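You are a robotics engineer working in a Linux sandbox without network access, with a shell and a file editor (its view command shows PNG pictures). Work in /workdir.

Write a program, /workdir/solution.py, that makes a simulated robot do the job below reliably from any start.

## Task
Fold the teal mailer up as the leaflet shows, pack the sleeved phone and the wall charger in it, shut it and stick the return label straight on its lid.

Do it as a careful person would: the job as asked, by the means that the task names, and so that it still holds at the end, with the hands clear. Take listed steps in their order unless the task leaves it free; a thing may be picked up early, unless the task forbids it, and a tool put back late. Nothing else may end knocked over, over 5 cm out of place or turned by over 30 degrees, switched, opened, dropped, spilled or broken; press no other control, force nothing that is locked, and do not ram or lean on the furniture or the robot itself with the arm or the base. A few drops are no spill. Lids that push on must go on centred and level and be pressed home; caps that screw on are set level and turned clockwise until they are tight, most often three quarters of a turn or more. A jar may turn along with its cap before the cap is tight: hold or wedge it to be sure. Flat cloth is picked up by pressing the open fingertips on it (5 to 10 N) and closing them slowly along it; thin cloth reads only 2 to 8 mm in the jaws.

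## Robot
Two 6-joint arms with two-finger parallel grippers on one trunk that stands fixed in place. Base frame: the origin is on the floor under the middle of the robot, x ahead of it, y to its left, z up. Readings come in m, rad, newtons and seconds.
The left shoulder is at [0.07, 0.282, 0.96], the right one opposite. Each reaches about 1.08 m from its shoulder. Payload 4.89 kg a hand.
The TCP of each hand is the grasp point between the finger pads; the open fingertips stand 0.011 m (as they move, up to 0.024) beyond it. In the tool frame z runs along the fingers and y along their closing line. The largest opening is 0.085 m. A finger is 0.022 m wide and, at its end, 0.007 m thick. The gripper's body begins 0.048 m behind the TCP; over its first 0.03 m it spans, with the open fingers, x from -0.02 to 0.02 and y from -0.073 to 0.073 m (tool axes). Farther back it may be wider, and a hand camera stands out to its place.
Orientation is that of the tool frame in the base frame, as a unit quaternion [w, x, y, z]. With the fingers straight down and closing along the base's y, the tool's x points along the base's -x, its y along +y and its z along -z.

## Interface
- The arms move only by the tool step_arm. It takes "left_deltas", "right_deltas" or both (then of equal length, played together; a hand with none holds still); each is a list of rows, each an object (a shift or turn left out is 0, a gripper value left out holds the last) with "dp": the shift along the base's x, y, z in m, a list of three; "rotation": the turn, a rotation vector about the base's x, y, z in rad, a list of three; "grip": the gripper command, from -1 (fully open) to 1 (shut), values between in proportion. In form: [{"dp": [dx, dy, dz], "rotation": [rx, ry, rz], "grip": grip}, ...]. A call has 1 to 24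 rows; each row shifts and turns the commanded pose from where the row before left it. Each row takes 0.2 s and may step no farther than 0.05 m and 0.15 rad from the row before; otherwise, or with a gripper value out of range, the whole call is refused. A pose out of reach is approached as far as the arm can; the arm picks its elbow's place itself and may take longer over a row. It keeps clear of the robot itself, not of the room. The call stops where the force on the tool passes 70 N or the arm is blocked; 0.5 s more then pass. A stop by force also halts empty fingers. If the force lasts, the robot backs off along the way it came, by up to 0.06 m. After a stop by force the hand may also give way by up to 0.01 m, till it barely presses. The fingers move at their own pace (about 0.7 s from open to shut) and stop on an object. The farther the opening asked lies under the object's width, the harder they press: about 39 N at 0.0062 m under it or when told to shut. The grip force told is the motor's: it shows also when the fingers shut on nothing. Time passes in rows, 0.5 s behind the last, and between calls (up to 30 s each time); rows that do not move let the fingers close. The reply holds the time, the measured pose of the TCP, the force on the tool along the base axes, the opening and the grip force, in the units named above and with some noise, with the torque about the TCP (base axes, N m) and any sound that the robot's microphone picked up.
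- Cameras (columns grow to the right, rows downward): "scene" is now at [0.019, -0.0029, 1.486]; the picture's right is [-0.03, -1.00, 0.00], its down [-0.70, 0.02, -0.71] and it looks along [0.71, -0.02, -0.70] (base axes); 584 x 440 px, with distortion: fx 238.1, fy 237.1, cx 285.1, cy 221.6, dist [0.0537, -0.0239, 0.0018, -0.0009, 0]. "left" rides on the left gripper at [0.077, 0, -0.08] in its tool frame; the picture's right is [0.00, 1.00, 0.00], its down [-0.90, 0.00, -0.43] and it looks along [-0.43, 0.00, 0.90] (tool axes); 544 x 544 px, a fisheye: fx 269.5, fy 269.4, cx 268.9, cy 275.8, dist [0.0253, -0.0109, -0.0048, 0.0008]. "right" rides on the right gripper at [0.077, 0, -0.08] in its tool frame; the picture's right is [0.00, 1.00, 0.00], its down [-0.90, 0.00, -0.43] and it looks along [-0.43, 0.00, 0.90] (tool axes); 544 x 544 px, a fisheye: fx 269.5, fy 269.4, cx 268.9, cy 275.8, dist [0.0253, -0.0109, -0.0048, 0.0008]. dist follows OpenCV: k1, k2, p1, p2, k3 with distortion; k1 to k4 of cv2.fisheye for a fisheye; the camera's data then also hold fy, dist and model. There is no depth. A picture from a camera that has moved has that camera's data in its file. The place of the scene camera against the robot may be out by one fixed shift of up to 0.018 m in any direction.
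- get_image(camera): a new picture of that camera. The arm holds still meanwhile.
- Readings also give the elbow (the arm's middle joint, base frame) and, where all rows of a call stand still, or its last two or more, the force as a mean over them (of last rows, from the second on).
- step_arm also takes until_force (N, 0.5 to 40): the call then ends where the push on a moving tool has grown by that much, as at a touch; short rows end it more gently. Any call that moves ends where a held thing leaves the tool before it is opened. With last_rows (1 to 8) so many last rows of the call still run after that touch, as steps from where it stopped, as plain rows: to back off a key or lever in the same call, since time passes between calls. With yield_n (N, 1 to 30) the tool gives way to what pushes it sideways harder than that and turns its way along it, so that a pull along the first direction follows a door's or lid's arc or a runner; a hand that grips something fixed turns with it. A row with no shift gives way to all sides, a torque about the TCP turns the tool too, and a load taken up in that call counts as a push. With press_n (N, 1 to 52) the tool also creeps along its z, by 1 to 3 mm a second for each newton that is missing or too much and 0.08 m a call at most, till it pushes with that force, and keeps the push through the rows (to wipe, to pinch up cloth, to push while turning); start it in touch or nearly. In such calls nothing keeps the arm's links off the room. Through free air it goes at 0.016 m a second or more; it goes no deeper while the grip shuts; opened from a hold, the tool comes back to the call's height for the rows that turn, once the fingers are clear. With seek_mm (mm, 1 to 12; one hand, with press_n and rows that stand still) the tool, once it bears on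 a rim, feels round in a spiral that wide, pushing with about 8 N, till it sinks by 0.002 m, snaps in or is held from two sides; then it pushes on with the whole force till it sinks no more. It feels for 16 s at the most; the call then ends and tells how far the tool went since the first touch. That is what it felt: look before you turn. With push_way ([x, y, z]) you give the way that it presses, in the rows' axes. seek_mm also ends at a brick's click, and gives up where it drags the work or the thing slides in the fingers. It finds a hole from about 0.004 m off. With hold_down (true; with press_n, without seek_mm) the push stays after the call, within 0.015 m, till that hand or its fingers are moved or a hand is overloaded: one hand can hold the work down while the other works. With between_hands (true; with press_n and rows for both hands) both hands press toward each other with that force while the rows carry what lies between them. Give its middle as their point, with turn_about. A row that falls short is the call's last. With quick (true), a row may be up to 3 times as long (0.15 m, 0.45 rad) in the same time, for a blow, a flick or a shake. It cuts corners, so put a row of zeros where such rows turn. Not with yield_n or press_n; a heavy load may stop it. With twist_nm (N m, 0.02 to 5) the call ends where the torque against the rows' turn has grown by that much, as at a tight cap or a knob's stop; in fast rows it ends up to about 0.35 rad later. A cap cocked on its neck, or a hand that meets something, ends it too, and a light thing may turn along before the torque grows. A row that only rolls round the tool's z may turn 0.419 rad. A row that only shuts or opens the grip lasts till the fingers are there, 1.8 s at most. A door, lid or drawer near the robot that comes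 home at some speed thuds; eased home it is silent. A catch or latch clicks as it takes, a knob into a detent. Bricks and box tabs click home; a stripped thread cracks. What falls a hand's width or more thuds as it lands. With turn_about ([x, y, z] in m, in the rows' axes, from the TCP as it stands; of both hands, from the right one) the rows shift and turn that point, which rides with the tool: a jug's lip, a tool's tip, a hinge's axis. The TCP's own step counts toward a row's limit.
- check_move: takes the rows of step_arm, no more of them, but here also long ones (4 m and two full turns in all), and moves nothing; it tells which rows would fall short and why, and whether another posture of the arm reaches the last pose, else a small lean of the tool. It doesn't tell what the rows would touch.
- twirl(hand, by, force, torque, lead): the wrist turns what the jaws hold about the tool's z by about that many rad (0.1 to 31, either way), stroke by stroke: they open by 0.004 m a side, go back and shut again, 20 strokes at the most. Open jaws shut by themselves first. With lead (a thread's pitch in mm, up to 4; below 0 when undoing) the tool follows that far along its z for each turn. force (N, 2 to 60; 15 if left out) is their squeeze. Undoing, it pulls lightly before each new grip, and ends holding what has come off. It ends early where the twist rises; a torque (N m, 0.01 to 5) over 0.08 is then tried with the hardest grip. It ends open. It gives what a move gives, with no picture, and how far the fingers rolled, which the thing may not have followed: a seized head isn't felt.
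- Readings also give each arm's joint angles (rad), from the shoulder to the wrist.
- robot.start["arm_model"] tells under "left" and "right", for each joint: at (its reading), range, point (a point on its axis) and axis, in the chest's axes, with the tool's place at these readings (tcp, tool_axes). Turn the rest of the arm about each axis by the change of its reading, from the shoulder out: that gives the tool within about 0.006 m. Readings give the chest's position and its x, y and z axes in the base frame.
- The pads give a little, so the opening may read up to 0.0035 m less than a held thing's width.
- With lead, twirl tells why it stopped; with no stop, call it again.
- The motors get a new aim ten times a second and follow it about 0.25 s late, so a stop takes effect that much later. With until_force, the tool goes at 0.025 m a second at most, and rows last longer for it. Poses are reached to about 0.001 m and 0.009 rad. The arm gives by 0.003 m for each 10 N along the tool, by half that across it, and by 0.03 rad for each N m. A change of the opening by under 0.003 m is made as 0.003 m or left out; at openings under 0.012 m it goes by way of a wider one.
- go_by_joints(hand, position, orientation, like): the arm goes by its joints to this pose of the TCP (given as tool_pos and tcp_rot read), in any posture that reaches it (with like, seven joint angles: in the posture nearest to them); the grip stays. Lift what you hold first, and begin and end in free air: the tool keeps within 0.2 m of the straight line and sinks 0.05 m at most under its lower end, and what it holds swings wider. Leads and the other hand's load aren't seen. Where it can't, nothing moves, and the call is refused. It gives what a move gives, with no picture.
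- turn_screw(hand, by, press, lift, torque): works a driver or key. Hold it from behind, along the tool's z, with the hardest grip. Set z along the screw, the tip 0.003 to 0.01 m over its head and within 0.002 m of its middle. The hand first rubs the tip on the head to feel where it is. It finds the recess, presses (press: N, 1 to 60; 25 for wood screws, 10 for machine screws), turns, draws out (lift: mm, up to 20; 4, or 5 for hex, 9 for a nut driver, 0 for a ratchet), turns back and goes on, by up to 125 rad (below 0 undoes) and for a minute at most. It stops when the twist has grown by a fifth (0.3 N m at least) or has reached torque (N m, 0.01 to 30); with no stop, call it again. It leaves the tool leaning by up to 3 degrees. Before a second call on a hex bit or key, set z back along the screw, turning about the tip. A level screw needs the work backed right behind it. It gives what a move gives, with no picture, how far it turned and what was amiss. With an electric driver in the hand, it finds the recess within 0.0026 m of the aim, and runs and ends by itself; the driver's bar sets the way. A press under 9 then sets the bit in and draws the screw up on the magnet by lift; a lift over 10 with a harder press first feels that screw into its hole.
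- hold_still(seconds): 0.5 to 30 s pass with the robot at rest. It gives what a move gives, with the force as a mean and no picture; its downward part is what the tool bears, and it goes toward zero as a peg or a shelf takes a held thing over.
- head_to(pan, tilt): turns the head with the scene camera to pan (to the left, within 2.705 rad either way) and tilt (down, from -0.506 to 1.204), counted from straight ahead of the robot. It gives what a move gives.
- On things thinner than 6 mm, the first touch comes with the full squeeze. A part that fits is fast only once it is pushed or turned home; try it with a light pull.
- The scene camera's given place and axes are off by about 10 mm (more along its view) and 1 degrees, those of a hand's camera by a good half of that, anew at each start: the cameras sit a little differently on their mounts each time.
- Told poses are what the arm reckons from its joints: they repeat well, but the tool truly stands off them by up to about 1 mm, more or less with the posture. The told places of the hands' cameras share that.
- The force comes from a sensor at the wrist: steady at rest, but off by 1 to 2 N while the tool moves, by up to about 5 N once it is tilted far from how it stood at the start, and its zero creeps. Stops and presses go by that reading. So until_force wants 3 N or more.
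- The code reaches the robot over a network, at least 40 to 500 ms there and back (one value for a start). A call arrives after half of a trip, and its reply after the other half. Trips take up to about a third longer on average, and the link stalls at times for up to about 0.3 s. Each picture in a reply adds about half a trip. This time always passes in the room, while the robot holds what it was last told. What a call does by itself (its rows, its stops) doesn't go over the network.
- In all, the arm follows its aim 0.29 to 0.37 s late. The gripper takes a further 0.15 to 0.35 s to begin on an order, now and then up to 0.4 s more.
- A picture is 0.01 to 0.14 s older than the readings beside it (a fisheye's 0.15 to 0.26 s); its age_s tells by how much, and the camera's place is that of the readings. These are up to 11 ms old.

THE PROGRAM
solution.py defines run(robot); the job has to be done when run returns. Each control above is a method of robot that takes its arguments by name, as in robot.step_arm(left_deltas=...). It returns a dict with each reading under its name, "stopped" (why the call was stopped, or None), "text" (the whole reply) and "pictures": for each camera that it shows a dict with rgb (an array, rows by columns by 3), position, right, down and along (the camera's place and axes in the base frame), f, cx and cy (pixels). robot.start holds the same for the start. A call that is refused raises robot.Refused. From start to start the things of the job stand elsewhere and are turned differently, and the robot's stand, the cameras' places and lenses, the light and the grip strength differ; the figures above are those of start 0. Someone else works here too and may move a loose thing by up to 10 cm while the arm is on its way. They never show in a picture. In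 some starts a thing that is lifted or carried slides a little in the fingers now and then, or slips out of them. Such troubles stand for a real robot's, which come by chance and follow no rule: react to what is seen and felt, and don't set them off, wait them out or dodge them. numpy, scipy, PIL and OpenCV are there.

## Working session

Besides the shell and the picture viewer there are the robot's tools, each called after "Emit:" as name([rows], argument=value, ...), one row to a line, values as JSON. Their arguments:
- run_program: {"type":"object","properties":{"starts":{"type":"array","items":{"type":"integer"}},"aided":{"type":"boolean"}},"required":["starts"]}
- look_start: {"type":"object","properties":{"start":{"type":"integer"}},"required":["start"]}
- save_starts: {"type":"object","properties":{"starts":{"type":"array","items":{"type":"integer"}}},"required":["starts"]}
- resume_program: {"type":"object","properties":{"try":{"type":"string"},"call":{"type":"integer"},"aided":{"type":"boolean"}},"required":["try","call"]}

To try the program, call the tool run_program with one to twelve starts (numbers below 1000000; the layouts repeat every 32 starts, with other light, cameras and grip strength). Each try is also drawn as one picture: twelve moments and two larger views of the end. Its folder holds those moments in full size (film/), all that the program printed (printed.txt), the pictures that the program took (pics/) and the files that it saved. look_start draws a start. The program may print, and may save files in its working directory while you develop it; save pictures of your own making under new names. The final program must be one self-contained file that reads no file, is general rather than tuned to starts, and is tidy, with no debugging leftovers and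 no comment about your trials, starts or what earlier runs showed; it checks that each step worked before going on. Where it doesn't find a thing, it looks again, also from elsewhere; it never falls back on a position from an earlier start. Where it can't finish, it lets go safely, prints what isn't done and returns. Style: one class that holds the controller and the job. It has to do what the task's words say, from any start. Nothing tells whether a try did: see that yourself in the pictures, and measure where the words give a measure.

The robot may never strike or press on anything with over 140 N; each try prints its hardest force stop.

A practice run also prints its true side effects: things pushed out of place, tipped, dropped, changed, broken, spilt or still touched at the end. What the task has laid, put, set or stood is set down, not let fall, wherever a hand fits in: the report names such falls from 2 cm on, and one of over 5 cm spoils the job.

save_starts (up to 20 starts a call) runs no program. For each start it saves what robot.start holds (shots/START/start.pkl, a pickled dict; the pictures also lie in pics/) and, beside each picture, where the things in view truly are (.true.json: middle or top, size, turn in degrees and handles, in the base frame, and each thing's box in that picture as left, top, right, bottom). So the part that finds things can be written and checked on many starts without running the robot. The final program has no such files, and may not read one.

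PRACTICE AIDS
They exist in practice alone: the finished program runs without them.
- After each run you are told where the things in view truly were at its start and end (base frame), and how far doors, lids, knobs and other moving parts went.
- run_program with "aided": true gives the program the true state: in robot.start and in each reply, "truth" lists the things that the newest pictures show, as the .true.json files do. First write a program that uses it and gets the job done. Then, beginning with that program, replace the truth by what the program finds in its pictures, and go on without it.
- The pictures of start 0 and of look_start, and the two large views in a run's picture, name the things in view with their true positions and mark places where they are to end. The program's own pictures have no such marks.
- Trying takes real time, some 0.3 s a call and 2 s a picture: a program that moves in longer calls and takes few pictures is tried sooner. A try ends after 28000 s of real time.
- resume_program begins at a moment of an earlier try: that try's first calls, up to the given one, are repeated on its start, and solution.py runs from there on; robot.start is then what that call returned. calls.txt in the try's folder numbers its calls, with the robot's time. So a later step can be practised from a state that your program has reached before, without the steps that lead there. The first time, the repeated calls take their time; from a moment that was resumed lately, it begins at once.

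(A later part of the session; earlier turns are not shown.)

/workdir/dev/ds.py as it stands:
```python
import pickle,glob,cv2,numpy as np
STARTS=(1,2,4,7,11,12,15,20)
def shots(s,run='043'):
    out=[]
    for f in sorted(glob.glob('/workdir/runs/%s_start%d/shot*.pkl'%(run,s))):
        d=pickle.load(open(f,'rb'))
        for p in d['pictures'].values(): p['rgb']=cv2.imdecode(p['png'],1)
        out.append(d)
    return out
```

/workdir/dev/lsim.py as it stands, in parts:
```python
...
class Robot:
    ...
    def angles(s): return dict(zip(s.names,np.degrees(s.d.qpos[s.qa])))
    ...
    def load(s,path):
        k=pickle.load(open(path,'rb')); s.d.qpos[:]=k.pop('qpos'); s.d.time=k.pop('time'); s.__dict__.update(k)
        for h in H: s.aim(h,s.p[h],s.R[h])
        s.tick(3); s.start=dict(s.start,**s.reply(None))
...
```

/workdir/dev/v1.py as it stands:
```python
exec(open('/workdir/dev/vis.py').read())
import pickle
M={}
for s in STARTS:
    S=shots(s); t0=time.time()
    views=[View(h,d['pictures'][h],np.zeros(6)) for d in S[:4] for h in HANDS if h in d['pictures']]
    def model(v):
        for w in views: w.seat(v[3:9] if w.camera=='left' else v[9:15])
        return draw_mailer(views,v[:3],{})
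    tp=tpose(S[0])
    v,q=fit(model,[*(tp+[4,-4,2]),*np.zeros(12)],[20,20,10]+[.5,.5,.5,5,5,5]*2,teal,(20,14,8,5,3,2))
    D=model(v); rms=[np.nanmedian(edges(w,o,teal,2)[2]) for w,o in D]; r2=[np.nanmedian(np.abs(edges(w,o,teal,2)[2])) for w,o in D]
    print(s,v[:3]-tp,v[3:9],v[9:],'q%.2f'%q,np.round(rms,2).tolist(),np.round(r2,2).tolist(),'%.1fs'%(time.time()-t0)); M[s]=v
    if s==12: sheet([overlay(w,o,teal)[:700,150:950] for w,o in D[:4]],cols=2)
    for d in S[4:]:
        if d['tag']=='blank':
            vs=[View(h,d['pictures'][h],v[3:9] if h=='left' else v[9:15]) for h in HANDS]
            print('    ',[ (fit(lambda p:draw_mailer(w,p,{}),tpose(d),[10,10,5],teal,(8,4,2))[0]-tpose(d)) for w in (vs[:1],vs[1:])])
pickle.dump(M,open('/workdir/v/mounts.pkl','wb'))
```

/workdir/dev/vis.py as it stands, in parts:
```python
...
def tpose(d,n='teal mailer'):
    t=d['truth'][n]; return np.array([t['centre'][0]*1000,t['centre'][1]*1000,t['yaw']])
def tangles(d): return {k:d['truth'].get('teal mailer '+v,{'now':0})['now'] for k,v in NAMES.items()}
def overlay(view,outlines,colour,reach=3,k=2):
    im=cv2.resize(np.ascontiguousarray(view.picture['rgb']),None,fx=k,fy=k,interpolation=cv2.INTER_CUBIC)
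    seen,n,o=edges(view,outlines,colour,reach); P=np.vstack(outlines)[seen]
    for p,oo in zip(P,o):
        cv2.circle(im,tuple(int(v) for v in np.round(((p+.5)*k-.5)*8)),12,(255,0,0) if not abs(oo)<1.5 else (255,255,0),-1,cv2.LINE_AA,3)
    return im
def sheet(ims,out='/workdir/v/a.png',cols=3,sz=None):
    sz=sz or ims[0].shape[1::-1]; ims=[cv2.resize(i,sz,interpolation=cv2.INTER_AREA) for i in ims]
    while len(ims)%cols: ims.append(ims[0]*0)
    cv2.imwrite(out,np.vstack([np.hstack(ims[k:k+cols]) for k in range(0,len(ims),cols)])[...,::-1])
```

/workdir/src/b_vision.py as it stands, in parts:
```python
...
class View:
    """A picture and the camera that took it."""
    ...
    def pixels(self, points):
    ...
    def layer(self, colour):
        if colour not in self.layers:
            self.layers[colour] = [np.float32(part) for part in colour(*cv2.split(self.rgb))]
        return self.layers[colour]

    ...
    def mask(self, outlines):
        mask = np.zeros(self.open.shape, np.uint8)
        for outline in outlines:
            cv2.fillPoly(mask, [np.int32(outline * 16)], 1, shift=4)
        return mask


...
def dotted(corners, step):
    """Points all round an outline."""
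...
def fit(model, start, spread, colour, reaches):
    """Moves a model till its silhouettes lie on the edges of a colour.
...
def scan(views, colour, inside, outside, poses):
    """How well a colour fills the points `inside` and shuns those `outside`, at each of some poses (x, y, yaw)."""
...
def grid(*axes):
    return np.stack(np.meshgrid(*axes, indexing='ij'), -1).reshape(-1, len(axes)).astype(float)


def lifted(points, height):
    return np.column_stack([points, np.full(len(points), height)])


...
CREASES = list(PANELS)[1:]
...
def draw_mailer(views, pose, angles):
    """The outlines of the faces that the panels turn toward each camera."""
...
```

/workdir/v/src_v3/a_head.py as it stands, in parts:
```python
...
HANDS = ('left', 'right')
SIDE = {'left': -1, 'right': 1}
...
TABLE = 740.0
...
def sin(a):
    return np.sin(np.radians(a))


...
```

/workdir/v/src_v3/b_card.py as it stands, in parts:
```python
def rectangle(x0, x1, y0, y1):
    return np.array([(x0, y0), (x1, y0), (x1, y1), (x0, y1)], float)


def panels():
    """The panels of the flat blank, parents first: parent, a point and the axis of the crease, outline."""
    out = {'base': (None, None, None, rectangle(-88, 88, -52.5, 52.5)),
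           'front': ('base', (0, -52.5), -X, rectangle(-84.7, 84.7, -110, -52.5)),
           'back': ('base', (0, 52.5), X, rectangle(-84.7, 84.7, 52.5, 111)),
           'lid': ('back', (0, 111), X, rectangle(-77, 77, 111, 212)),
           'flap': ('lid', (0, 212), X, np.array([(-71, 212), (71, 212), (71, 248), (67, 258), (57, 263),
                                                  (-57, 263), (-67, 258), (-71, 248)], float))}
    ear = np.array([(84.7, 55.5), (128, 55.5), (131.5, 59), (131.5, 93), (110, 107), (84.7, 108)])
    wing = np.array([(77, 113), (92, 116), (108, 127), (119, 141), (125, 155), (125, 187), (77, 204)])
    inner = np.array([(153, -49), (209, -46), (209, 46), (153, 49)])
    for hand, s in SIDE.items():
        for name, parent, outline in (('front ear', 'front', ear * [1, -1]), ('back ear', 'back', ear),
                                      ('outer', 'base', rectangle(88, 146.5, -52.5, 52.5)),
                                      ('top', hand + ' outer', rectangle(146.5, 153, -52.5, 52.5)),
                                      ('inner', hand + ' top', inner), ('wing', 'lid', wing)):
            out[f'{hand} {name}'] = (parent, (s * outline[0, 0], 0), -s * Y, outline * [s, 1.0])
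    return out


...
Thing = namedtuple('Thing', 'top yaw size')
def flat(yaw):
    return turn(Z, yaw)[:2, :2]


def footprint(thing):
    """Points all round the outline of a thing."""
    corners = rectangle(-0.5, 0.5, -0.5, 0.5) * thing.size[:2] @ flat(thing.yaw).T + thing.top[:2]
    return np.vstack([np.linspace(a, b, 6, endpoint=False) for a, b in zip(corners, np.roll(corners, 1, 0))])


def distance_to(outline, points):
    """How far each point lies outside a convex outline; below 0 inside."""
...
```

```bash
cd /workdir; python3 - <<'E'
s=open('src/b_card.py').read()
a=s.index("           'flap': ('lid'"); b=s.index("    for hand, s in SIDE.items():")
s=s[:a]+"""           'flap': ('lid', (0, 212), X, np.array([(-71.8, 212), (71.8, 212), (71.8, 243), (66.5, 255), (53, 262.7),
                                                  (-53, 262.7), (-66.5, 255), (-71.8, 243)]))}
    ear = np.array([(84.7, 55.5), (129, 55.5), (132.6, 59), (132.6, 91.5), (108, 106.5), (84.7, 107.7)])
    wing = np.array([(77, 113), (92, 117), (106, 128), (117, 142), (125, 157), (125, 187.3), (77, 204.5)])
    inner = np.array([(153, -49.4), (208.5, -46.4), (208.5, 46.4), (153, 49.4)])
"""+s[b:]
s=s.replace("rectangle(88, 146.5, -52.5, 52.5)","rectangle(88, 146.5, -53.4, 53.4)").replace("rectangle(146.5, 153, -52.5, 52.5)","rectangle(146.5, 153, -49.5, 49.5)")
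open('src/b_card.py','w').write(s)
E
cat >> src/b_vision.py <<'E'


def likeliest_angle(views, pose, angles, crease):
    """The angle of one crease at which the mailer best covers what is teal in the pictures."""
    votes = [view.open * (2 * view.layer(teal)[1] - 1) for view in views]
    tried = angles[crease] + np.arange(-108.0, 49.0, 6.0)
    scores = [sum(cv2.sumElems(vote * view.mask(outlines))[0]
                  for vote, (view, outlines) in zip(votes, draw_mailer(views, pose, {**angles, crease: angle})))
              for angle in tried]
    likeliest_angle.scores = np.array(scores) - max(scores)
    return tried[np.argmax(scores - 8.0 * np.abs(tried - angles[crease]))]


def fit_mailer(views, pose, angles, loose=()):
    """The mailer's pose and the angles of its creases, of which the `loose` ones are little known."""
    def model(values):
        return draw_mailer(views, values[:3], dict(zip(CREASES, values[3:])))

    spread = [4, 4, 2] + [7 if name in loose else 2 for name in CREASES]
    values, found = fit(model, [*pose, *(angles.get(name, 0.0) for name in CREASES)], spread, teal, (12, 8, 5, 3, 2))
    return values[:3], dict(zip(CREASES, values[3:])), found
E
cat > dev/v3.py <<'E'
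exec(open('/workdir/dev/vis.py').read())
import pickle
M=pickle.load(open('/workdir/v/mounts.pkl','rb'))
rng=np.random.default_rng(0)
CAM=['right','left','LR','right','right','right','LR','left','left','LR','right','LR']
CHK=[['back'],['front'],['left front ear','left back ear'],['right front ear','right back ear'],['right outer'],['back','front'],['right outer','right inner'],['left outer'],['left outer','left inner'],['left wing','lid'],['flap'],['right wing']]
ims=[]; R={}
for s in STARTS:
    B=[d for d in shots(s) if d['tag']=='box']; v=M[s]
    for k,d in enumerate(B[:12]):
        vs=[View(h,d['pictures'][h],v[3:9] if h=='left' else v[9:15]) for h in HANDS if CAM[k] in(h,'LR')]
        ta=tangles(d); tp=tpose(d); t0=time.time()
        a0={n:a+rng.normal()*(4 if n in CHK[k] else 1.5) for n,a in ta.items()}
        p,a,q=fit_mailer(vs,tp+rng.normal(size=3)*[3,3,1],a0,CHK[k])
        t1=time.time()
        la=[likeliest_angle(vs,p,{**a,n:ta[n]},n)-ta[n] for n in CHK[k]]
        R.setdefault(k,[]).append('%2d %s q%.2f %s scan %s  %.2fs %.2fs'%(s,p-tp,q,np.array([a[n]-ta[n] for n in CHK[k]]),np.array(la),t1-t0,time.time()-t1))
        if s==int(sys.argv[1]): ims.append(overlay(vs[-1],draw_mailer(vs[-1:],p,a)[0][1],teal)[:760,100:1000])
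for k in R: print(k,CHK[k]); print('\n'.join(R[k]))
sheet(ims,cols=3,sz=(630,532))
E
python3 dev/v1.py | cut -c1-100; python3 dev/v3.py 2
```

```text
1 [-0.5 -0.1 -0.4] [ 0.4 -0.5  0.1  3.   3.2  1.3] [-0.2  0.4 -0.2  7.6  1.9  1. ] q0.97 [-0.01, -0.
     [array([-0.9,  0.4, -0.1]), array([ 0.1, -0.5, -0. ])]
     [array([-1. ,  0. ,  0.4]), array([-0.6, -0.7,  0.5])]
2 [-0.1 -0.5 -0.1] [-0.2 -0.1  0.2 -2.7 -2.7  8.7] [ -0.3   0.2   0.2  -3.1   0.9 -11.9] q0.89 [0.2,
     [array([ 0.9,  0.8, -0.1]), array([-0.2, -0.1, -0. ])]
     [array([-0.4,  2.5, -0.4]), array([-1.1,  0.3, -0.2])]
4 [-0.7  0.3  0.4] [ 0.1  0.1 -0.1  3.4 -0.3 -5. ] [ 0.3  0.  -0.5  1.2 -1.7  5.5] q0.88 [0.04, -0.0
     [array([-0.6,  0.3, -0.3]), array([ 0.4,  0.6, -0.4])]
     [array([ 0.2, -0.9, -0.1]), array([ 0.6, -0.2, -0.3])]
     [array([-0.8, -1.6,  0.1]), array([-0.5, -0.6, -0.2])]
7 [1.  0.7 0. ] [ 0.3 -0.2 -0.8 -2.3  4.3 -3.6] [ 0.4 -0.1  0.1 -1.9 -5.8 10.6] q0.98 [-0.0, 0.01, 0
     [array([ 2.8,  0.5, -0.1]), array([ 1.8,  0.7, -0.1])]
     [array([ 1.7,  0.6, -0.1]), array([ 1.8,  0.6, -0.1])]
     [array([1.3, 0. , 0.5]), array([0.9, 0.3, 0.5])]
11 [-0.1  0.2  0.1] [ 0.2  0.1 -0.4  3.9 -3.1  1.4] [-0.2 -0.  -0.7 -0.7  4.9  7.3] q0.97 [0.0, -0.0
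     [array([-0.1,  0.2, -0.4]), array([ 0.5,  0.6, -0.5])]
     [array([-0.3,  0.4,  0.4]), array([0.6, 0. , 0.3])]
     [array([-0.3, -0.3,  0.2]), array([ 0.2, -0.1,  0.1])]
     [array([0.1, 0.7, 0. ]), array([ 0.6,  0.3, -0.1])]
12 [-0.  -0.2  0. ] [ 0.2 -0.1 -0.5 -2.2  0.5  2.9] [-0.1  0.4  0.6  1.5 -3.1 -3.4] q0.97 [-0.07, -0
     [array([0.2, 0.2, 0.3]), array([-0.1, -0.7,  0.3])]
     [array([ 0.9,  0.9, -0.3]), array([-0. , -1.1, -0.2])]
15 [-1.7  0.7 -0.1] [  0.4   0.4  -0.4  -0.1  -1.2 -10.3] [-0.3  0.4 -0.4  2.8 -4.9 -7.1] q0.94 [-0.
     [array([-0.7,  1.4,  0.1]), array([-1.1,  0.2, -0.2])]
     [array([-1.1,  1.1,  0.3]), array([-1. , -0.5, -0.1])]
     [array([-0.7, -0.3, -0.1]), array([-0.6, -0.6, -0.3])]
     [array([-1. , -0.4, -0.1]), array([ 0. , -1.4, -0.3])]
     [array([-1.9, -0.5,  0.1]), array([-1., -1.,  0.])]
20 [-0.  -0.4  0.2] [-0.5  0.8  0.1 -2.4  4.5  5.4] [-0.2 -0.3 -0.2 -4.  -2.8  5. ] q0.98 [0.05, 0.0
     [array([-0.4, -1.4, -0.4]), array([-0.3, -1.3, -0.4])]
     [array([-0.8, -0.6,  0.3]), array([-0.7, -0.7,  0.4])]
0 ['back']
 1 [ 0.3 -1.2  0.4] q0.96 [-0.3] scan [0.]  0.07s 0.02s
 2 [-1.2  2.1 -0.5] q0.92 [-0.6] scan [0.]  0.07s 0.02s
 4 [ 0.5  0.9 -0. ] q0.97 [-0.5] scan [0.]  0.07s 0.02s
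 7 [1.4 2.2 0.2] q0.97 [-1.4] scan [0.]  0.07s 0.02s
11 [0.2 0.  0. ] q0.95 [-0.1] scan [0.]  0.07s 0.02s
12 [ 0.  -0.4  0. ] q0.99 [0.8] scan [0.]  0.08s 0.02s
15 [ 1.7 -2.   0.5] q0.99 [-0.7] scan [0.]  0.07s 0.02s
20 [-0.1 -0.4  0.3] q0.93 [-0.7] scan [0.]  0.07s 0.02s
1 ['front']
 1 [ 0.8 -0.7  0.6] q0.89 [-0.3] scan [0.]  0.07s 0.02s
 2 [-1.4 -1.4 -0.3] q0.76 [-0.4] scan [0.]  0.07s 0.02s
 4 [-2.1  0.2  0.4] q0.71 [1.8] scan [0.]  0.07s 0.02s
 7 [1.  0.4 0.3] q0.72 [1.] scan [0.]  0.07s 0.02s
11 [ 2.4 -2.3  0.1] q0.87 [0.] scan [0.]  0.07s 0.02s
12 [-0.1  2.3 -0.1] q0.71 [0.8] scan [0.]  0.07s 0.02s
15 [ 0.4 -0.6  0.5] q0.85 [-1.1] scan [0.]  0.07s 0.02s
20 [ 3.  -2.3  0.9] q0.84 [-1.] scan [0.]  0.07s 0.02s
2 ['left front ear', 'left back ear']
 1 [-0.4 -1.4  0.4] q0.90 [5.2 1.8] scan [0. 0.]  0.10s 0.06s
 2 [-0.5 -1.  -0.4] q0.76 [11.   1.6] scan [0. 0.]  0.10s 0.06s
 4 [-2.6  0.1  0.2] q0.85 [-5.4 -0.1] scan [0. 0.]  0.09s 0.06s
 7 [ 0.7 -0.   0.3] q0.96 [-5.9  0.9] scan [0. 0.]  0.10s 0.06s
11 [-0.4 -0.1 -0. ] q0.94 [-3.2  1.5] scan [0. 0.]  0.10s 0.06s
12 [-0.3  1.  -0.2] q0.95 [-2.6  3.5] scan [0. 6.]  0.10s 0.06s
15 [-1.  -1.7  0. ] q0.83 [-0.1 -2.5] scan [0. 0.]  0.10s 0.06s
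20 [-0.  -1.1  0.4] q0.95 [-3.3 -3.1] scan [0. 0.]  0.09s 0.06s
3 ['right front ear', 'right back ear']
 1 [-0.1 -0.7  0.3] q0.90 [4.9 2.6] scan [0. 0.]  0.07s 0.04s
 2 [ 0.8  1.3 -0.2] q0.86 [ 2.3 -1.1] scan [0. 0.]  0.07s 0.04s
 4 [0.4 0.7 0.1] q0.90 [-1.4  3.1] scan [0. 0.]  0.07s 0.04s
 7 [1.4 0.3 0.2] q0.87 [1.7 5.5] scan [0. 0.]  0.06s 0.04s
11 [ 1.4  1.3 -0.2] q0.87 [8.3 3.1] scan [0. 0.]  0.07s 0.04s
12 [-0.7 -0.6  0.1] q0.87 [ 5.9 -0.8] scan [0. 0.]  0.07s 0.05s
15 [ 1.3 -2.2 -0.7] q0.79 [-2.5  3.6] scan [0. 0.]  0.07s 0.04s
20 [-0.5  0.8  0.4] q0.88 [-3.2 -7.4] scan [0. 0.]  0.07s 0.04s
4 ['right outer']
 1 [ 1.  -1.5  0.4] q0.91 [1.7] scan [0.]  0.07s 0.02s
 2 [ 0.4  0.6 -0.3] q0.84 [1.4] scan [0.]  0.07s 0.02s
 4 [ 0.2 -0.5  0.1] q0.86 [1.6] scan [0.]  0.07s 0.02s
 7 [ 1.7  1.7 -0.2] q0.85 [-0.3] scan [0.]  0.07s 0.02s
11 [-0.3  0.4 -0.1] q0.89 [1.1] scan [0.]  0.07s 0.02s
12 [-0.  -2.4 -0. ] q0.81 [2.6] scan [0.]  0.07s 0.02s
15 [-0.3 -0.5 -0.3] q0.92 [0.5] scan [0.]  0.07s 0.02s
20 [-0.3  0.3  0.5] q0.90 [0.6] scan [0.]  0.07s 0.02s
5 ['back', 'front']
 1 [ 0.6 -1.  -0. ] q0.70 [0.5 4.1] scan [0. 0.]  0.07s 0.04s
 2 [ 0.8  1.  -0.5] q0.81 [-0.5  0.3] scan [0. 0.]  0.07s 0.04s
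 4 [-0.6 -0.4  0.4] q0.73 [-0.7 -0.9] scan [0. 0.]  0.07s 0.04s
 7 [0.6 0.6 0.2] q0.68 [1.6 9.9] scan [0. 0.]  0.07s 0.05s
11 [ 0.7  1.5 -0.5] q0.81 [ 0.2 -0.2] scan [0. 0.]  0.07s 0.04s
12 [-0.5 -2.   0.2] q0.68 [0.1 6.2] scan [0. 0.]  0.07s 0.04s
15 [ 0.6  0.1 -0.7] q0.70 [ 0.6 -1.1] scan [0. 0.]  0.07s 0.04s
20 [-0.7 -2.1  0.8] q0.67 [-1.8 -8.1] scan [0. 0.]  0.07s 0.04s
6 ['right outer', 'right inner']
 1 [-0.7 -1.4  0.7] q0.83 [ 0.7 -2.3] scan [6. 0.]  0.10s 0.06s
 2 [-0.8 -1.2 -0.2] q0.72 [ 0.7 -1.5] scan [0. 0.]  0.10s 0.06s
 4 [-0.8 -1.   0.8] q0.74 [ 1.5 -0.4] scan [6. 0.]  0.09s 0.06s
 7 [ 1.4 -0.2  0.4] q0.74 [1.6 7. ] scan [6. 0.]  0.10s 0.06s
11 [-0.3 -0.5  0.1] q0.82 [1.3 4.5] scan [6. 0.]  0.10s 0.06s
12 [0.5 0.9 0.3] q0.76 [2.2 1.2] scan [6. 0.]  0.10s 0.07s
15 [-1.2 -2.2  0.4] q0.77 [2.5 3.9] scan [6. 0.]  0.10s 0.06s
20 [-0.1 -1.   0.3] q0.75 [1.1 1.3] scan [6. 0.]  0.10s 0.06s
7 ['left outer']
 1 [-0.9  0.2  0.3] q0.79 [-0.8] scan [0.]  0.07s 0.02s
 2 [-0.5 -1.3  0.5] q0.62 [-1.6] scan [0.]  0.07s 0.02s
 4 [-1.6  1.1  0.6] q0.61 [-0.4] scan [0.]  0.07s 0.02s
 7 [0.7 0.2 0.2] q0.69 [-0.8] scan [0.]  0.07s 0.02s
11 [ 0.4 -1.1 -0.1] q0.61 [12.2] scan [0.]  0.07s 0.02s
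12 [1.1 6.1 0.3] q0.66 [3.1] scan [6.]  0.07s 0.02s
15 [-1.6 -0.8 -0.1] q0.63 [-1.4] scan [0.]  0.07s 0.02s
20 [-1.3 -0.4  0.1] q0.67 [-0.2] scan [0.]  0.07s 0.02s
8 ['left outer', 'left inner']
 1 [-1.4 -0.2  0.1] q0.76 [-1.2  2.1] scan [0. 0.]  0.07s 0.04s
 2 [-2.2 -1.2 -0. ] q0.62 [-3.2 -4. ] scan [0. 0.]  0.07s 0.04s
 4 [-1.3 -0.8  0.5] q0.72 [-0.2 -9.7] scan [0. 0.]  0.07s 0.04s
 7 [ 0.8 -0.3  0.3] q0.73 [-0.6 -3.6] scan [0. 0.]  0.07s 0.04s
11 [-0.7 -1.7 -0.1] q0.74 [-0.9 -0.3] scan [0. 0.]  0.07s 0.04s
12 [0.3 3.2 0.4] q0.63 [5.7 1. ] scan [6. 0.]  0.07s 0.04s
15 [-1.4 -0.3 -0.3] q0.80 [ 1.1 -0.7] scan [0. 0.]  0.07s 0.04s
20 [-0.  -1.8  0.2] q0.75 [-0.4  6.3] scan [0. 0.]  0.07s 0.04s
9 ['left wing', 'lid']
 1 [ 2.  -1.  -0.3] q0.74 [-1.3 -0.9] scan [0. 0.]  0.09s 0.07s
 2 [ 0.7 -0.9 -0.6] q0.74 [-1.8  2.4] scan [0. 0.]  0.10s 0.06s
 4 [-1.1 -0.2  0.4] q0.72 [0.6 1.9] scan [0. 0.]  0.10s 0.07s
 7 [ 4.4 -0.1  0.4] q0.81 [-1.7 -2.2] scan [0. 0.]  0.10s 0.06s
11 [ 1.3 -1.4  0.2] q0.77 [-1.3  0.5] scan [0. 0.]  0.10s 0.06s
12 [ 3.8  0.1 -0.1] q0.83 [-2. -3.] scan [ 0. -6.]  0.10s 0.06s
15 [ 4.4 -0.9 -0.6] q0.78 [-0.4 -2.6] scan [0. 0.]  0.09s 0.06s
20 [-0.3 -1.5  0.3] q0.73 [-2.5  1.6] scan [0. 0.]  0.10s 0.06s
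10 ['flap']
 1 [-0.8 -1.6  0.2] q0.72 [0.6] scan [0.]  0.07s 0.02s
 2 [ 0.4 -0.1 -0.3] q0.79 [2.7] scan [0.]  0.07s 0.02s
 4 [-1.  -0.9  0.5] q0.75 [3.5] scan [0.]  0.07s 0.02s
 7 [ 0.9 -0.3 -0.3] q0.78 [0.6] scan [0.]  0.07s 0.02s
11 [ 0.6  0.8 -0.3] q0.86 [3.4] scan [0.]  0.07s 0.02s
12 [-1.3 -1.2  0.4] q0.68 [1.1] scan [0.]  0.07s 0.02s
15 [ 0.1 -1.9  0.3] q0.81 [0.8] scan [0.]  0.07s 0.02s
20 [ 2.5 -0.2 -0.4] q0.79 [-2.5] scan [0.]  0.07s 0.02s
11 ['right wing']
 1 [-0.9 -1.2 -0.5] q0.92 [-0.9] scan [0.]  0.10s 0.03s
 2 [-1.2 -0.8 -1.5] q0.81 [-0.8] scan [0.]  0.10s 0.03s
 4 [-1.5 -0.1  0.4] q0.92 [-1.7] scan [0.]  0.10s 0.03s
 7 [ 0.9 -0.9  0.5] q0.86 [-0.7] scan [0.]  0.09s 0.03s
11 [ 0.2 -1.8 -0.1] q0.84 [-0.7] scan [0.]  0.10s 0.03s
12 [-0.9  0.7  0.1] q0.91 [-0.2] scan [0.]  0.10s 0.03s
15 [-1.5 -1.3  0.1] q0.92 [-0.7] scan [0.]  0.09s 0.03s
20 [ 0.3 -1.4 -0.1] q0.86 [0.8] scan [0.]  0.10s 0.03s
```

View /workdir/v/a.png

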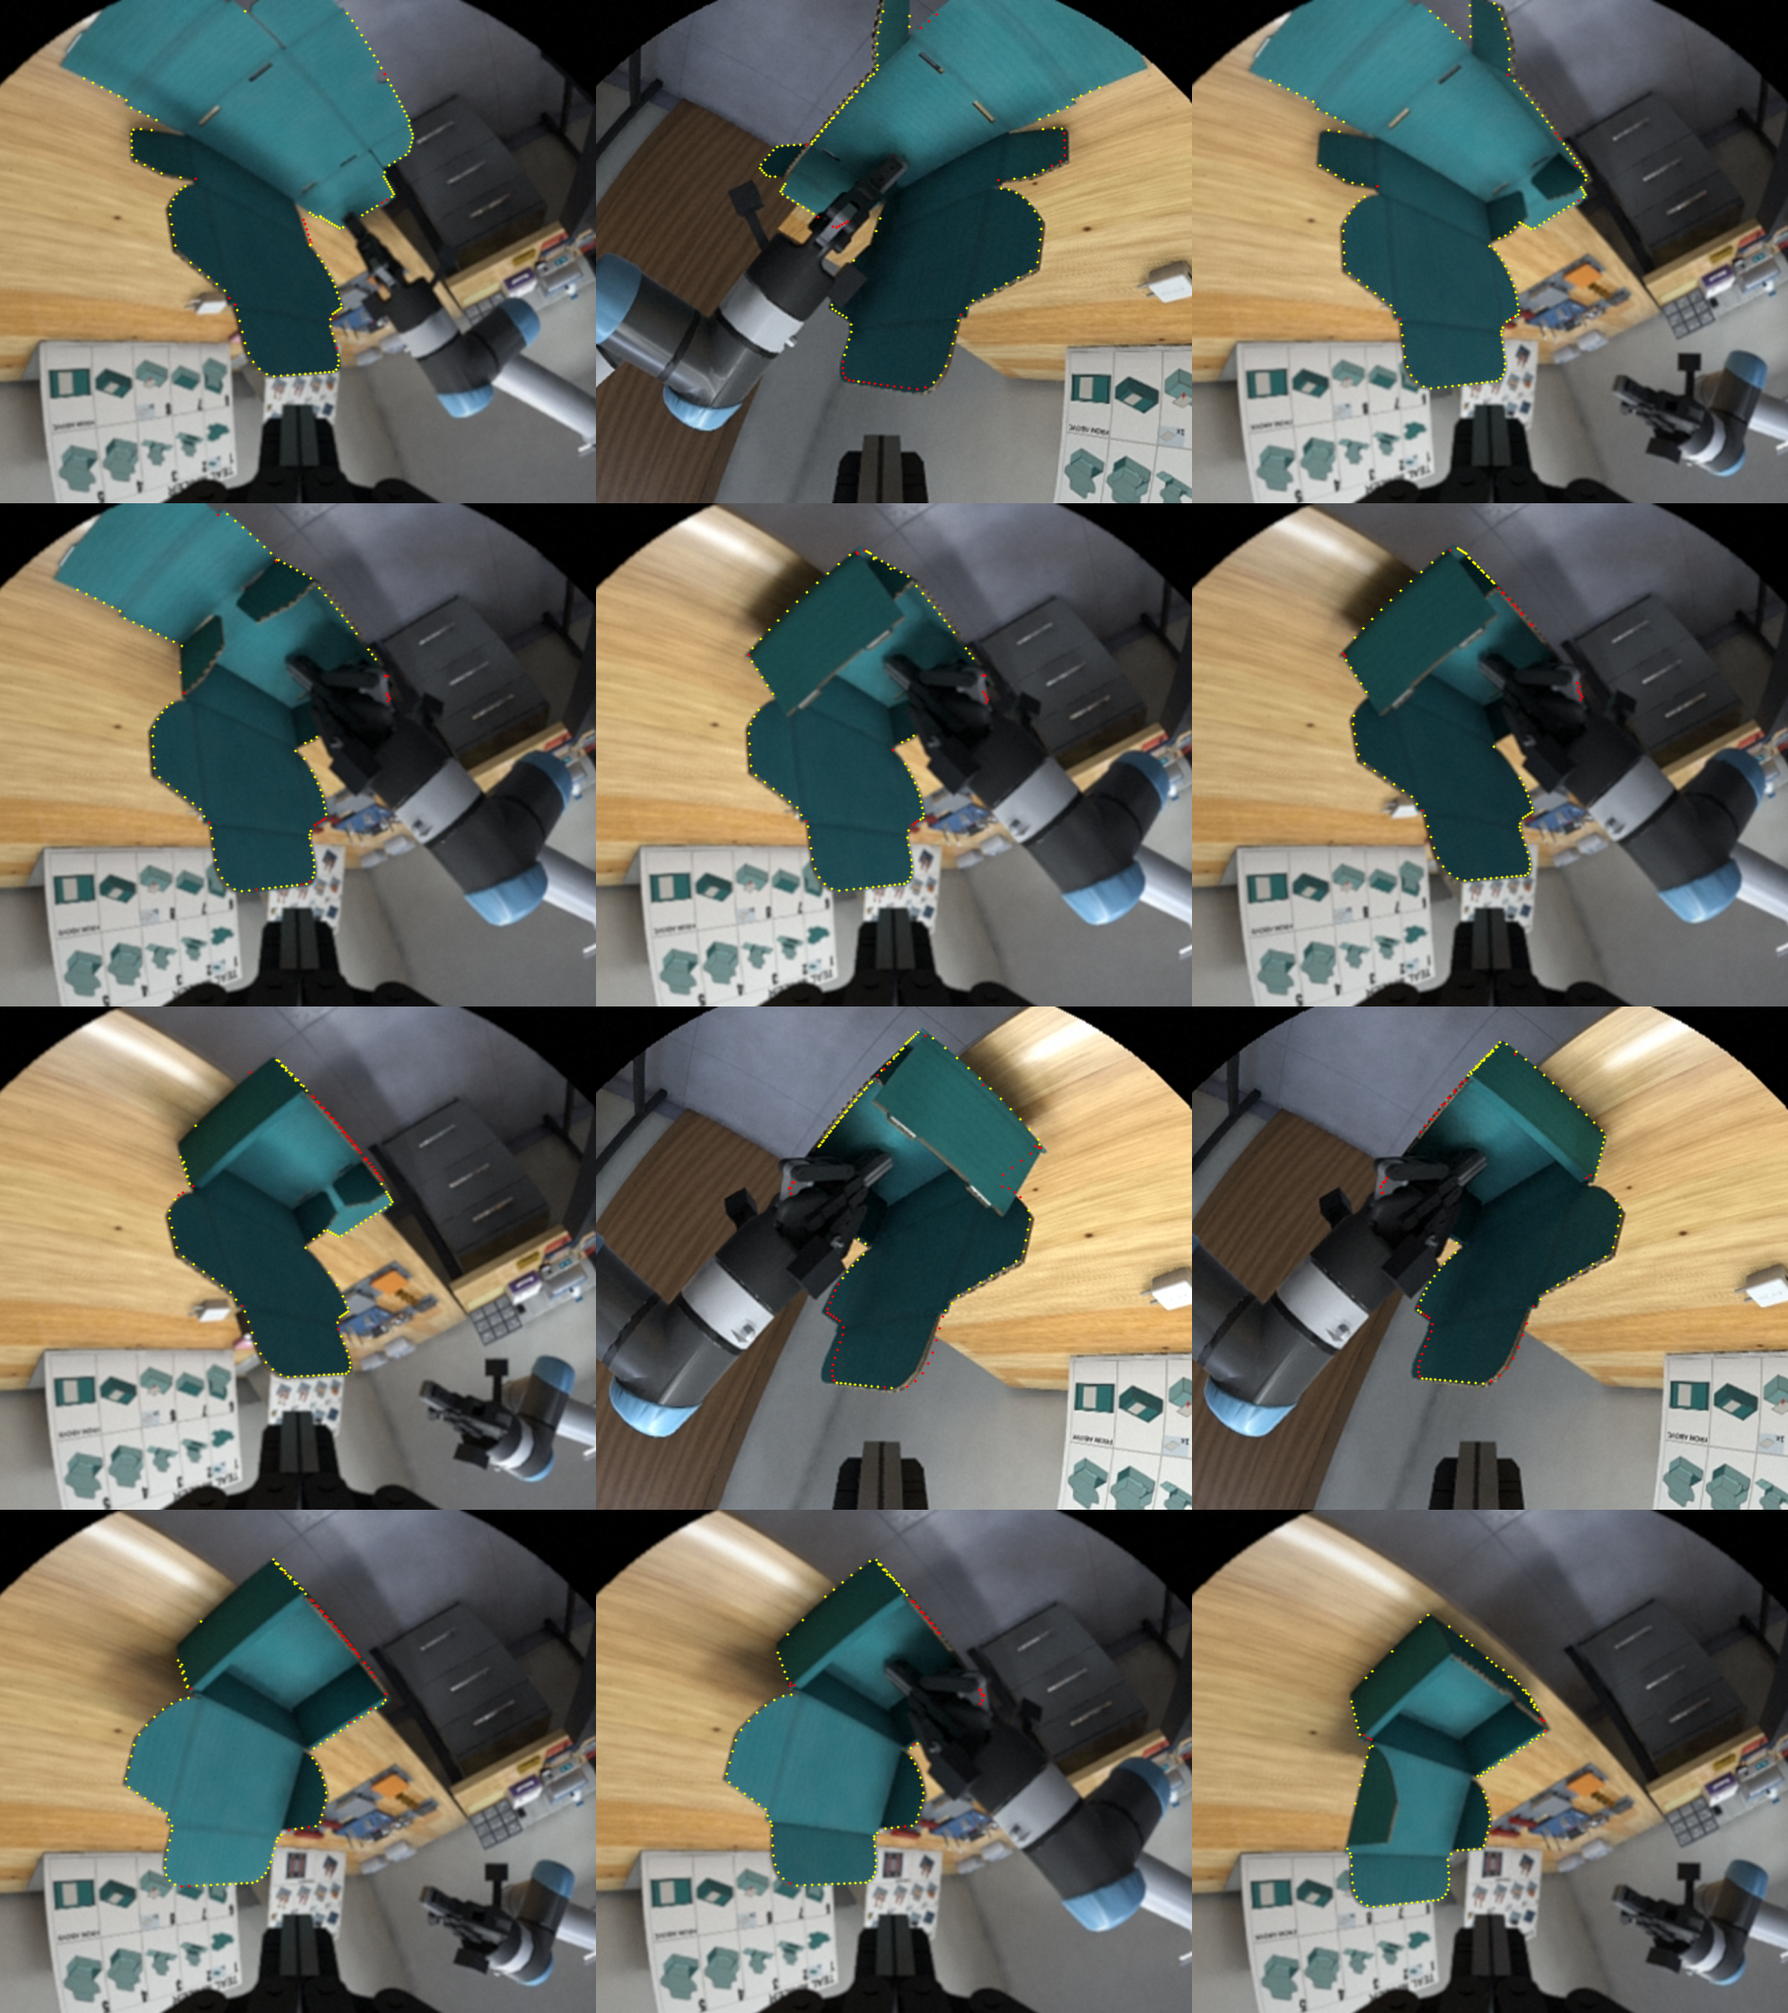

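```bash
cd /workdir
cat >> src/b_vision.py <<'E'


# What the cameras go by: a colour, the length, width and height of the part that has it, and whether its sides do.
Look = namedtuple('Look', 'colour size solid')
LOOKS = {'phone': [Look(pink, (104.0, 59.0, 17.0), True)],
         'label': [Look(white, (60.0, 85.0, 52.5), False)],
         'charger': [Look(white, (45.0, 35.0, 22.0), False), Look(white, (45.0, 21.0, 36.0), False)]}


def fit_thing(views, look, pose, floor=TABLE, reaches=(10, 7, 4, 2)):
    """The pose of a thing near a guess, and how well it fits the pictures."""
    half = np.array(look.size[:2]) / 2
    round_off = 2.5
    corners = [(x, y) for a, b in rectangle(-1, 1, -1, 1) * half
               for x, y in [(a, b - np.sign(b) * round_off), (a - np.sign(a) * round_off, b)][::1 if a * b > 0 else -1]]
    outline = dotted(np.array(corners), 4.0)
    levels = (look.size[2] - 1.5, 2.0) if look.solid else (look.size[2] - 0.5,)

    def model(values):
        rim = outline @ flat(values[2]).T + values[:2]
        return [(view, [view.pixels(lifted(rim, floor + level)) for level in levels]) for view in views]

    return fit(model, pose, [10, 10, 15], look.colour, reaches)


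def search_thing(views, look, area, avoid=(), floor=TABLE):
    """The likeliest pose of a thing within an area (x0, x1, y0, y1) and off some others, and how well it fits."""
    size, step = np.array(look.size[:2]), min(look.size[:2]) / 4
    box = rectangle(-0.5, 0.5, -0.5, 0.5)
    inside = lifted(dotted(box * (size - 12), size.sum() / 7), floor + look.size[2])
    outside = lifted(dotted(box * (size + 20), size.sum() / 5), floor + look.size[2])
    spots = grid(np.arange(*area[:2], step), np.arange(*area[2:], step), [0])
    for other in avoid:
        spots = spots[distance_to(footprint(other)[::6], spots[:, :2]) > 8]
    middle = lifted(box * min(size) * 0.6, floor + look.size[2]) if look.colour is white else inside
    spots = spots[np.argsort(-scan(views, look.colour, middle, outside, spots))[:300]]
    poses = (spots[:, None] + grid([0], [0], np.arange(0, 180, 15))).reshape(-1, 3)
    scores, results = scan(views, look.colour, inside, outside, poses), []
    for _ in range(4):
        guess = poses[scores.argmax()]
        pose, found = fit_thing(views, look, guess, floor)
        results.append((pose, found * np.clip(2 * scan(views, look.colour, inside, outside, pose[None])[0], 0, 1)))
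        scores[(np.linalg.norm(poses[:, :2] - guess[:2], axis=1) < 25) & (abs(sin(poses[:, 2] - guess[2])) < 0.6)] = -1
    return max(results, key=lambda result: result[1])
E
cat > dev/v4.py <<'E'
exec(open('/workdir/dev/vis.py').read())
import pickle
M=pickle.load(open('/workdir/v/mounts.pkl','rb'))
TN={'phone':('sleeved phone',-11),'charger':('wall charger',-9),'label':('return label',0)}
ims=[]
for s in STARTS:
    S=shots(s); v=M[s]; pad=S[3]['truth']['orange silicone pad']['centre']; front,right=pad[0]*1000-77,pad[1]*1000-800
    V=lambda d,h='left':View(h,d['pictures'][h],v[3:9] if h=='left' else v[9:15])
    def test(tag,vs,d,names,near=None):
        o='%2d %-7s'%(s,tag); avoid=[]; t0=time.time()
        for n in names:
            tp=tpose(d,TN[n][0]); tp[:2]+=flat(tp[2])@[TN[n][1],0]
            area=(front+10,front+430,right+20,right+760) if not near else (tp[0]-110,min(tp[0]+110,front+430),tp[1]-110,min(tp[1]+110,right+760))
            if near and n=='charger': q=tpose(d,'return label'); avoid=[Thing(np.array([*q[:2],0]),q[2],np.array([60,85.,0]))]
            p,q=search_thing(vs,LOOKS[n][0],area,avoid); avoid.append(Thing(np.array([*p[:2],0]),p[2],np.array(LOOKS[n][0].size)))
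            o+=' | %s %s %.1f q%.2f'%(n,(p-tp)[:2]@flat(tp[2]),(p[2]-tp[2]+90)%180-90,q)
        print(o,'%.1fs'%(time.time()-t0))
    test('survey',[V(S[0]),V(S[1]),V(S[3])],S[3],['phone','label','charger'])
    T=[d for d in S if d['tag']=='things']
    test('things0',[V(T[0])],T[0],['phone','label','charger'])
    test('things1',[V(T[1])],T[1],['phone','label','charger'])
    test('things2',[V(T[2])],T[2],['label','charger'])
    for n in TN:
        d=[d for d in S if d['tag']=='hover '+n][0]; test('hover',[V(d)],d,[n],1)
E
python3 dev/v4.py
```

```text
 1 survey  | phone [-0.2  1. ] -0.1 q0.68 | label [ 0.9 -0.6] -0.2 q0.99 | charger [-1.4 -1.6] 0.4 q0.96 0.2s
 1 things0 | phone [-0.3  0.9] -0.2 q0.93 | label [ 1.2 -1.1] -0.4 q0.89 | charger [-1.3 -1.7] 0.7 q1.00 0.1s
 1 things1 | phone [-1.8  1.9] -0.5 q0.31 | label [ 1.6 -3.2] -0.3 q0.97 | charger [-3.6 -0.7] -0.3 q1.00 0.1s
 1 things2 | label [ 0.7 -1. ] -0.6 q0.89 | charger [-1.  -1.5] 1.1 q1.00 0.1s
 1 hover   | phone [2.8 1.2] -0.4 q0.85 0.0s
 1 hover   | charger [ 0.4 -0.5] 0.5 q0.88 0.0s
 1 hover   | label [ 1.  -3.8] -0.7 q0.88 0.0s
 2 survey  | phone [-2.8  1.7] -0.5 q0.84 | label [1.7 3.7] -0.7 q0.72 | charger [1.4 0. ] -1.1 q0.99 0.2s
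 2 things0 | phone [-1.4  2.7] -0.9 q0.96 | label [2.2 2. ] -0.6 q1.00 | charger [ 1.7 -0.3] -1.7 q1.00 0.1s
 2 things1 | phone [ 4.6 -1.5] -0.9 q0.84 | label [ 1.1 -5.2] -0.7 q1.00 | charger [-4.5 -6. ] 2.3 q1.00 0.1s
 2 things2 | label [0.9 1.5] -0.7 q1.00 | charger [-0.5 -0.6] 0.3 q1.00 0.0s
 2 hover   | phone [0.2 3.5] -0.7 q0.92 0.0s
 2 hover   | charger [4.4 0.5] -1.5 q1.00 0.0s
 2 hover   | label [-0.3 -7. ] -0.7 q1.00 0.0s
 4 survey  | phone [-0. -1.] 0.6 q0.71 | label [ 1.2 -2.2] 0.7 q0.99 | charger [3.  0.5] 3.9 q0.94 0.2s
 4 things0 | phone [ 0.1 -0.5] 0.5 q0.85 | label [ 1.  -1.8] 0.5 q1.00 | charger [ 2.7 -0.2] 1.5 q1.00 0.1s
 4 things1 | phone [-3.7  1.8] 6.2 q0.49 | label [ 0.8 -7.6] 0.3 q1.00 | charger [10.2 -1.3] 0.4 q1.00 0.1s
 4 things2 | label [ 1.2 -1.8] 0.4 q1.00 | charger [ 2.7 -0.1] -1.0 q1.00 0.0s
 4 hover   | phone [-6.2  0.7] 2.4 q0.53 0.0s
 4 hover   | charger [ 3.9 -0.6] 1.2 q1.00 0.0s
 4 hover   | label [-3.1 -4.5] 0.4 q1.00 0.0s
 7 survey  | phone [-11.   -2.7] 0.8 q0.15 | label [-0.9  1.3] 0.5 q0.93 | charger [-0.3 -0.2] -1.3 q0.86 0.2s
 7 things0 | phone [-0.3 -2.5] 0.4 q0.69 | label [-0.8  0.7] 0.1 q0.94 | charger [-0.1 -0.7] 1.6 q0.90 0.1s
 7 things1 | phone [-3.1 -2.3] 0.1 q0.20 | label [-0.9 -2.1] -0.1 q1.00 | charger [ 2.1 -3. ] -0.6 q0.90 0.1s
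 7 things2 | label [ 332.2 -165.9] -76.9 q1.00 | charger [-0.  -1.1] 2.2 q0.88 0.0s
 7 hover   | phone [99.8 -0.1] -0.7 q0.02 0.0s
 7 hover   | charger [-0.5  0. ] 0.0 q0.90 0.0s
 7 hover   | label [-1.1 -1. ] 0.0 q0.92 0.0s
11 survey  | phone [0.8 0.5] 0.8 q0.88 | label [ 1.4 -1. ] 0.4 q0.96 | charger [-0.  -2.7] -0.4 q0.91 0.2s
11 things0 | phone [0.3 0.4] 0.8 q0.98 | label [ 0.7 -0.9] 0.7 q0.99 | charger [-0.8 -2.5] -0.4 q0.97 0.1s
11 things1 | phone [0. 2.] 0.7 q0.60 | label [ 0.1 -1.5] -0.2 q0.97 | charger [-1.8 -3.1] 0.1 q1.00 0.1s
11 things2 | label [ 0.6 -0.3] 0.0 q1.00 | charger [-1.  -1.9] 1.7 q1.00 0.1s
11 hover   | phone [2.6 0. ] 0.7 q0.66 0.0s
11 hover   | charger [ 2.2 -5.1] -2.8 q0.88 0.0s
11 hover   | label [ 0.3 -2.8] -0.0 q0.96 0.0s
12 survey  | phone [ 1.3 -0.2] 0.2 q0.87 | label [-0.7 -0.5] 0.2 q0.97 | charger [-1.4 -0.9] 0.1 q0.75 0.2s
12 things0 | phone [-0.4 -0.6] 0.5 q0.97 | label [-0.5 -0.8] 0.2 q1.00 | charger [-1.5 -0.5] 0.4 q1.00 0.1s
12 things1 | phone [ 0.3 -1.5] 0.3 q0.69 | label [-0.7 -4.2] -0.4 q1.00 | charger [-5.1 -0.5] -0.5 q1.00 0.1s
12 things2 | label [-0.2 -0.7] -0.1 q0.96 | charger [-1.2 -0.7] -1.2 q1.00 0.1s
12 hover   | phone [ 0.9 -0.8] 0.0 q0.62 0.0s
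12 hover   | charger [-1.8  0.7] 0.2 q0.97 0.0s
12 hover   | label [-2.3 -2.9] -0.2 q0.97 0.0s
15 survey  | phone [-0.5 -0.3] 0.8 q0.63 | label [-0.1 -0.9] 0.5 q0.99 | charger [-3.  -0.6] 1.1 q1.00 0.2s
15 things0 | phone [-0.6 -0. ] 1.1 q0.89 | label [-0.5 -0.7] 0.3 q1.00 | charger [-2.4 -0.3] 0.9 q1.00 0.1s
15 things1 | phone [3.8 3.6] 1.0 q0.63 | label [-1.2 -3.6] 0.2 q1.00 | charger [-6.1  0.3] 0.8 q1.00 0.1s
15 things2 | label [ 0.2 -0.9] 0.4 q1.00 | charger [-3.  -1.2] 1.6 q1.00 0.0s
15 hover   | phone [1.9 1.6] 1.4 q0.80 0.0s
15 hover   | charger [-1.6 -0.9] 0.6 q1.00 0.0s
15 hover   | label [ 1.5 -3.9] -0.3 q0.99 0.0s
20 survey  | phone [ 1.7 -1.4] 0.4 q0.69 | label [ 2.1 -1.4] 0.5 q1.00 | charger [-2.8 -3.4] 1.3 q0.96 0.2s
20 things0 | phone [ 1.6 -1.6] 0.5 q0.88 | label [ 1.9 -1.4] 0.4 q1.00 | charger [-2.5 -3. ] 0.5 q1.00 0.1s
20 things1 | phone [ 4.4 -1.6] 0.1 q0.84 | label [ 1.2 -1.2] 0.2 q1.00 | charger [-3.  -1.5] 0.1 q1.00 0.1s
20 things2 | label [ 1.7 -1. ] 0.3 q1.00 | charger [-2.1 -2.9] 0.5 q1.00 0.1s
20 hover   | phone [-2.9 -1.7] 2.0 q0.50 0.0s
20 hover   | charger [-1.9 -1.1] 0.3 q1.00 0.0s
20 hover   | label [ 0.7 -0.9] 0.3 q1.00 0.0s
```

```bash
cd /workdir; cat > dev/v5.py <<'E'
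exec(open('/workdir/dev/vis.py').read())
for s in (2,4,20):
    S=shots(s)
    for d in S:
        if d['tag'] not in('survey','things','hover phone','hover label','hover charger','blank'): continue
        o='%d %-14s'%(s,d['tag'])
        for h in HANDS:
            if h not in d['pictures']: continue
            p=d['pictures'][h]; w,x,y,z=d['now'][h+'_tcp_rot']; R=Rotation.from_quat([x,y,z,w]).as_matrix()
            c=(np.array(p['position'])-d['now'][h+'_tool_pos'])@R*1000
            A=R.T@np.column_stack([p[k] for k in('right','down','along')])
            o+=' %s %s age %.2f'%(c,np.round(Rotation.from_matrix(A).as_euler('zxy',degrees=True),2).tolist(),p['age_s'])
        print(o)
E
python3 dev/v5.py; sed -n 1,14p runs/043_start2/calls.txt | cut -c1-150;  sed -n 1,14p runs/043_start20/calls.txt | cut -c1-150
```

```text
2 survey         [ 77.    1.3 -79.4] [89.93, 0.01, -25.32] age 0.20 [ 77.   -0.2 -80.3] [90.11, -0.0, -25.42] age 0.21
2 survey         [ 75.7   0.8 -79. ] [90.02, -0.08, -25.44] age 0.22 [ 77.2   0.1 -79.9] [89.93, 0.04, -25.67] age 0.22
2 survey         [ 78.7   0.3 -79.5] [89.91, 0.06, -25.56] age 0.21 [ 76.8  -0.1 -80.1] [90.06, 0.05, -25.39] age 0.21
2 things         [ 77.3   1.2 -78.6] [89.92, 0.04, -25.41] age 0.20
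2 blank          [ 76.8   1.4 -79.4] [90.02, 0.0, -25.38] age 0.19 [ 77.1   0.  -79.9] [89.98, 0.1, -25.49] age 0.21
2 blank          [ 76.9   1.6 -79.7] [89.93, 0.0, -25.41] age 0.22 [ 77.2   0.5 -80.3] [90.01, 0.13, -25.49] age 0.22
2 things         [ 78.5  -0.  -79.4] [89.95, 0.17, -25.54] age 0.22
2 hover phone    [ 77.2   0.8 -78.3] [90.05, 0.01, -25.41] age 0.20
2 things         [ 76.9   1.2 -79. ] [90.07, 0.07, -25.43] age 0.19
2 hover charger  [ 77.2   0.8 -78.5] [89.97, 0.13, -25.36] age 0.22
2 things         [ 76.9   1.1 -78.6] [89.93, 0.08, -25.43] age 0.20
2 hover label    [ 78.   -0.6 -79.1] [89.98, 0.08, -25.52] age 0.21
4 survey         [ 78.    1.5 -79.9] [89.94, 0.01, -25.45] age 0.23 [ 77.1  -0.1 -80. ] [89.94, -0.07, -25.38] age 0.18
4 survey         [ 76.1   1.7 -79.8] [89.99, -0.0, -25.47] age 0.25 [ 77.2   0.2 -80.4] [90.11, 0.03, -25.44] age 0.17
4 survey         [ 78.4  -1.  -79.6] [89.97, 0.01, -25.52] age 0.25 [ 76.7  -0.  -80.1] [89.96, -0.1, -25.46] age 0.17
4 things         [ 77.9   1.3 -79.8] [90.09, -0.0, -25.48] age 0.24
4 blank          [ 77.8   1.1 -79.4] [90.01, -0.04, -25.39] age 0.23 [ 76.9   0.  -79.9] [90.07, -0.02, -25.49] age 0.16
4 blank          [ 77.8   1.5 -79.6] [89.97, 0.02, -25.44] age 0.25 [ 77.1   0.1 -79.5] [90.0, 0.0, -25.5] age 0.17
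4 blank          [ 77.7   1.3 -79.7] [90.01, -0.01, -25.47] age 0.22 [ 76.9   0.4 -79.8] [89.93, 0.1, -25.4] age 0.16
4 things         [ 77.9  -1.6 -79.9] [89.92, -0.05, -25.39] age 0.24
4 hover phone    [ 77.8   1.5 -78.9] [89.9, 0.08, -25.42] age 0.23
4 things         [ 78.5   0.9 -78.9] [90.13, -0.09, -25.67] age 0.24
4 hover charger  [ 78.2   0.2 -78.6] [89.88, 0.05, -25.53] age 0.25
4 things         [ 78.1   0.6 -79.2] [90.07, -0.04, -25.51] age 0.25
4 hover label    [ 77.6  -1.8 -80.1] [89.92, -0.02, -25.45] age 0.24
20 survey         [ 78.6   0.3 -79.4] [89.87, -0.03, -25.45] age 0.18 [ 76.4   0.1 -80.8] [89.89, 0.01, -25.36] age 0.18
20 survey         [ 77.4   1.9 -79.7] [89.99, -0.01, -25.53] age 0.19 [ 77.1  -0.3 -80. ] [89.79, -0.06, -25.52] age 0.17
20 survey         [ 77.7  -1.3 -79.2] [89.93, -0.0, -25.6] age 0.19 [ 77.1  -0.2 -80.2] [89.91, -0.02, -25.4] age 0.16
20 things         [ 79.   -0.5 -79. ] [89.98, 0.02, -25.57] age 0.18
20 blank          [ 78.4   0.6 -79.3] [89.88, 0.01, -25.48] age 0.17 [ 77.    0.7 -80.2] [89.86, 0.03, -25.52] age 0.17
20 blank          [ 78.7   0.6 -79.2] [89.93, 0.07, -25.61] age 0.16 [ 76.6  -0.2 -80.4] [90.01, 0.01, -25.34] age 0.18
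20 things         [ 77.1  -1.6 -79.6] [89.93, -0.05, -25.4] age 0.18
20 hover phone    [ 78.4  -1.1 -78.9] [90.02, -0.03, -25.51] age 0.19
20 things         [ 78.4  -0.  -79.4] [89.98, 0.01, -25.5] age 0.19
20 hover charger  [ 78.3  -0.2 -79. ] [89.91, 0.05, -25.51] age 0.19
20 things         [ 78.6  -0.3 -79.2] [89.98, -0.01, -25.5] age 0.18
20 hover label    [ 76.5  -1.7 -80. ] [89.91, 0.01, -25.5] age 0.18
1 2.9 s step_arm
2 2.9 s get_image
3 3.0 s get_image
4 7.4 s step_arm
5 7.5 s get_image
6 7.5 s get_image
7 12.1 s step_arm
8 12.1 s get_image
9 12.2 s get_image
10 14.9 s step_arm
11 14.9 s get_image
12 15.0 s get_image
13 17.6 s step_arm
14 19.0 s step_arm
1 3.0 s step_arm
2 3.3 s get_image
3 3.6 s get_image
4 8.2 s step_arm
5 8.4 s get_image
6 8.7 s get_image
7 13.6 s step_arm
8 13.8 s get_image
9 14.2 s get_image
10 17.2 s step_arm
11 17.4 s get_image
12 17.7 s get_image
13 20.3 s step_arm
14 22.0 s step_arm
```

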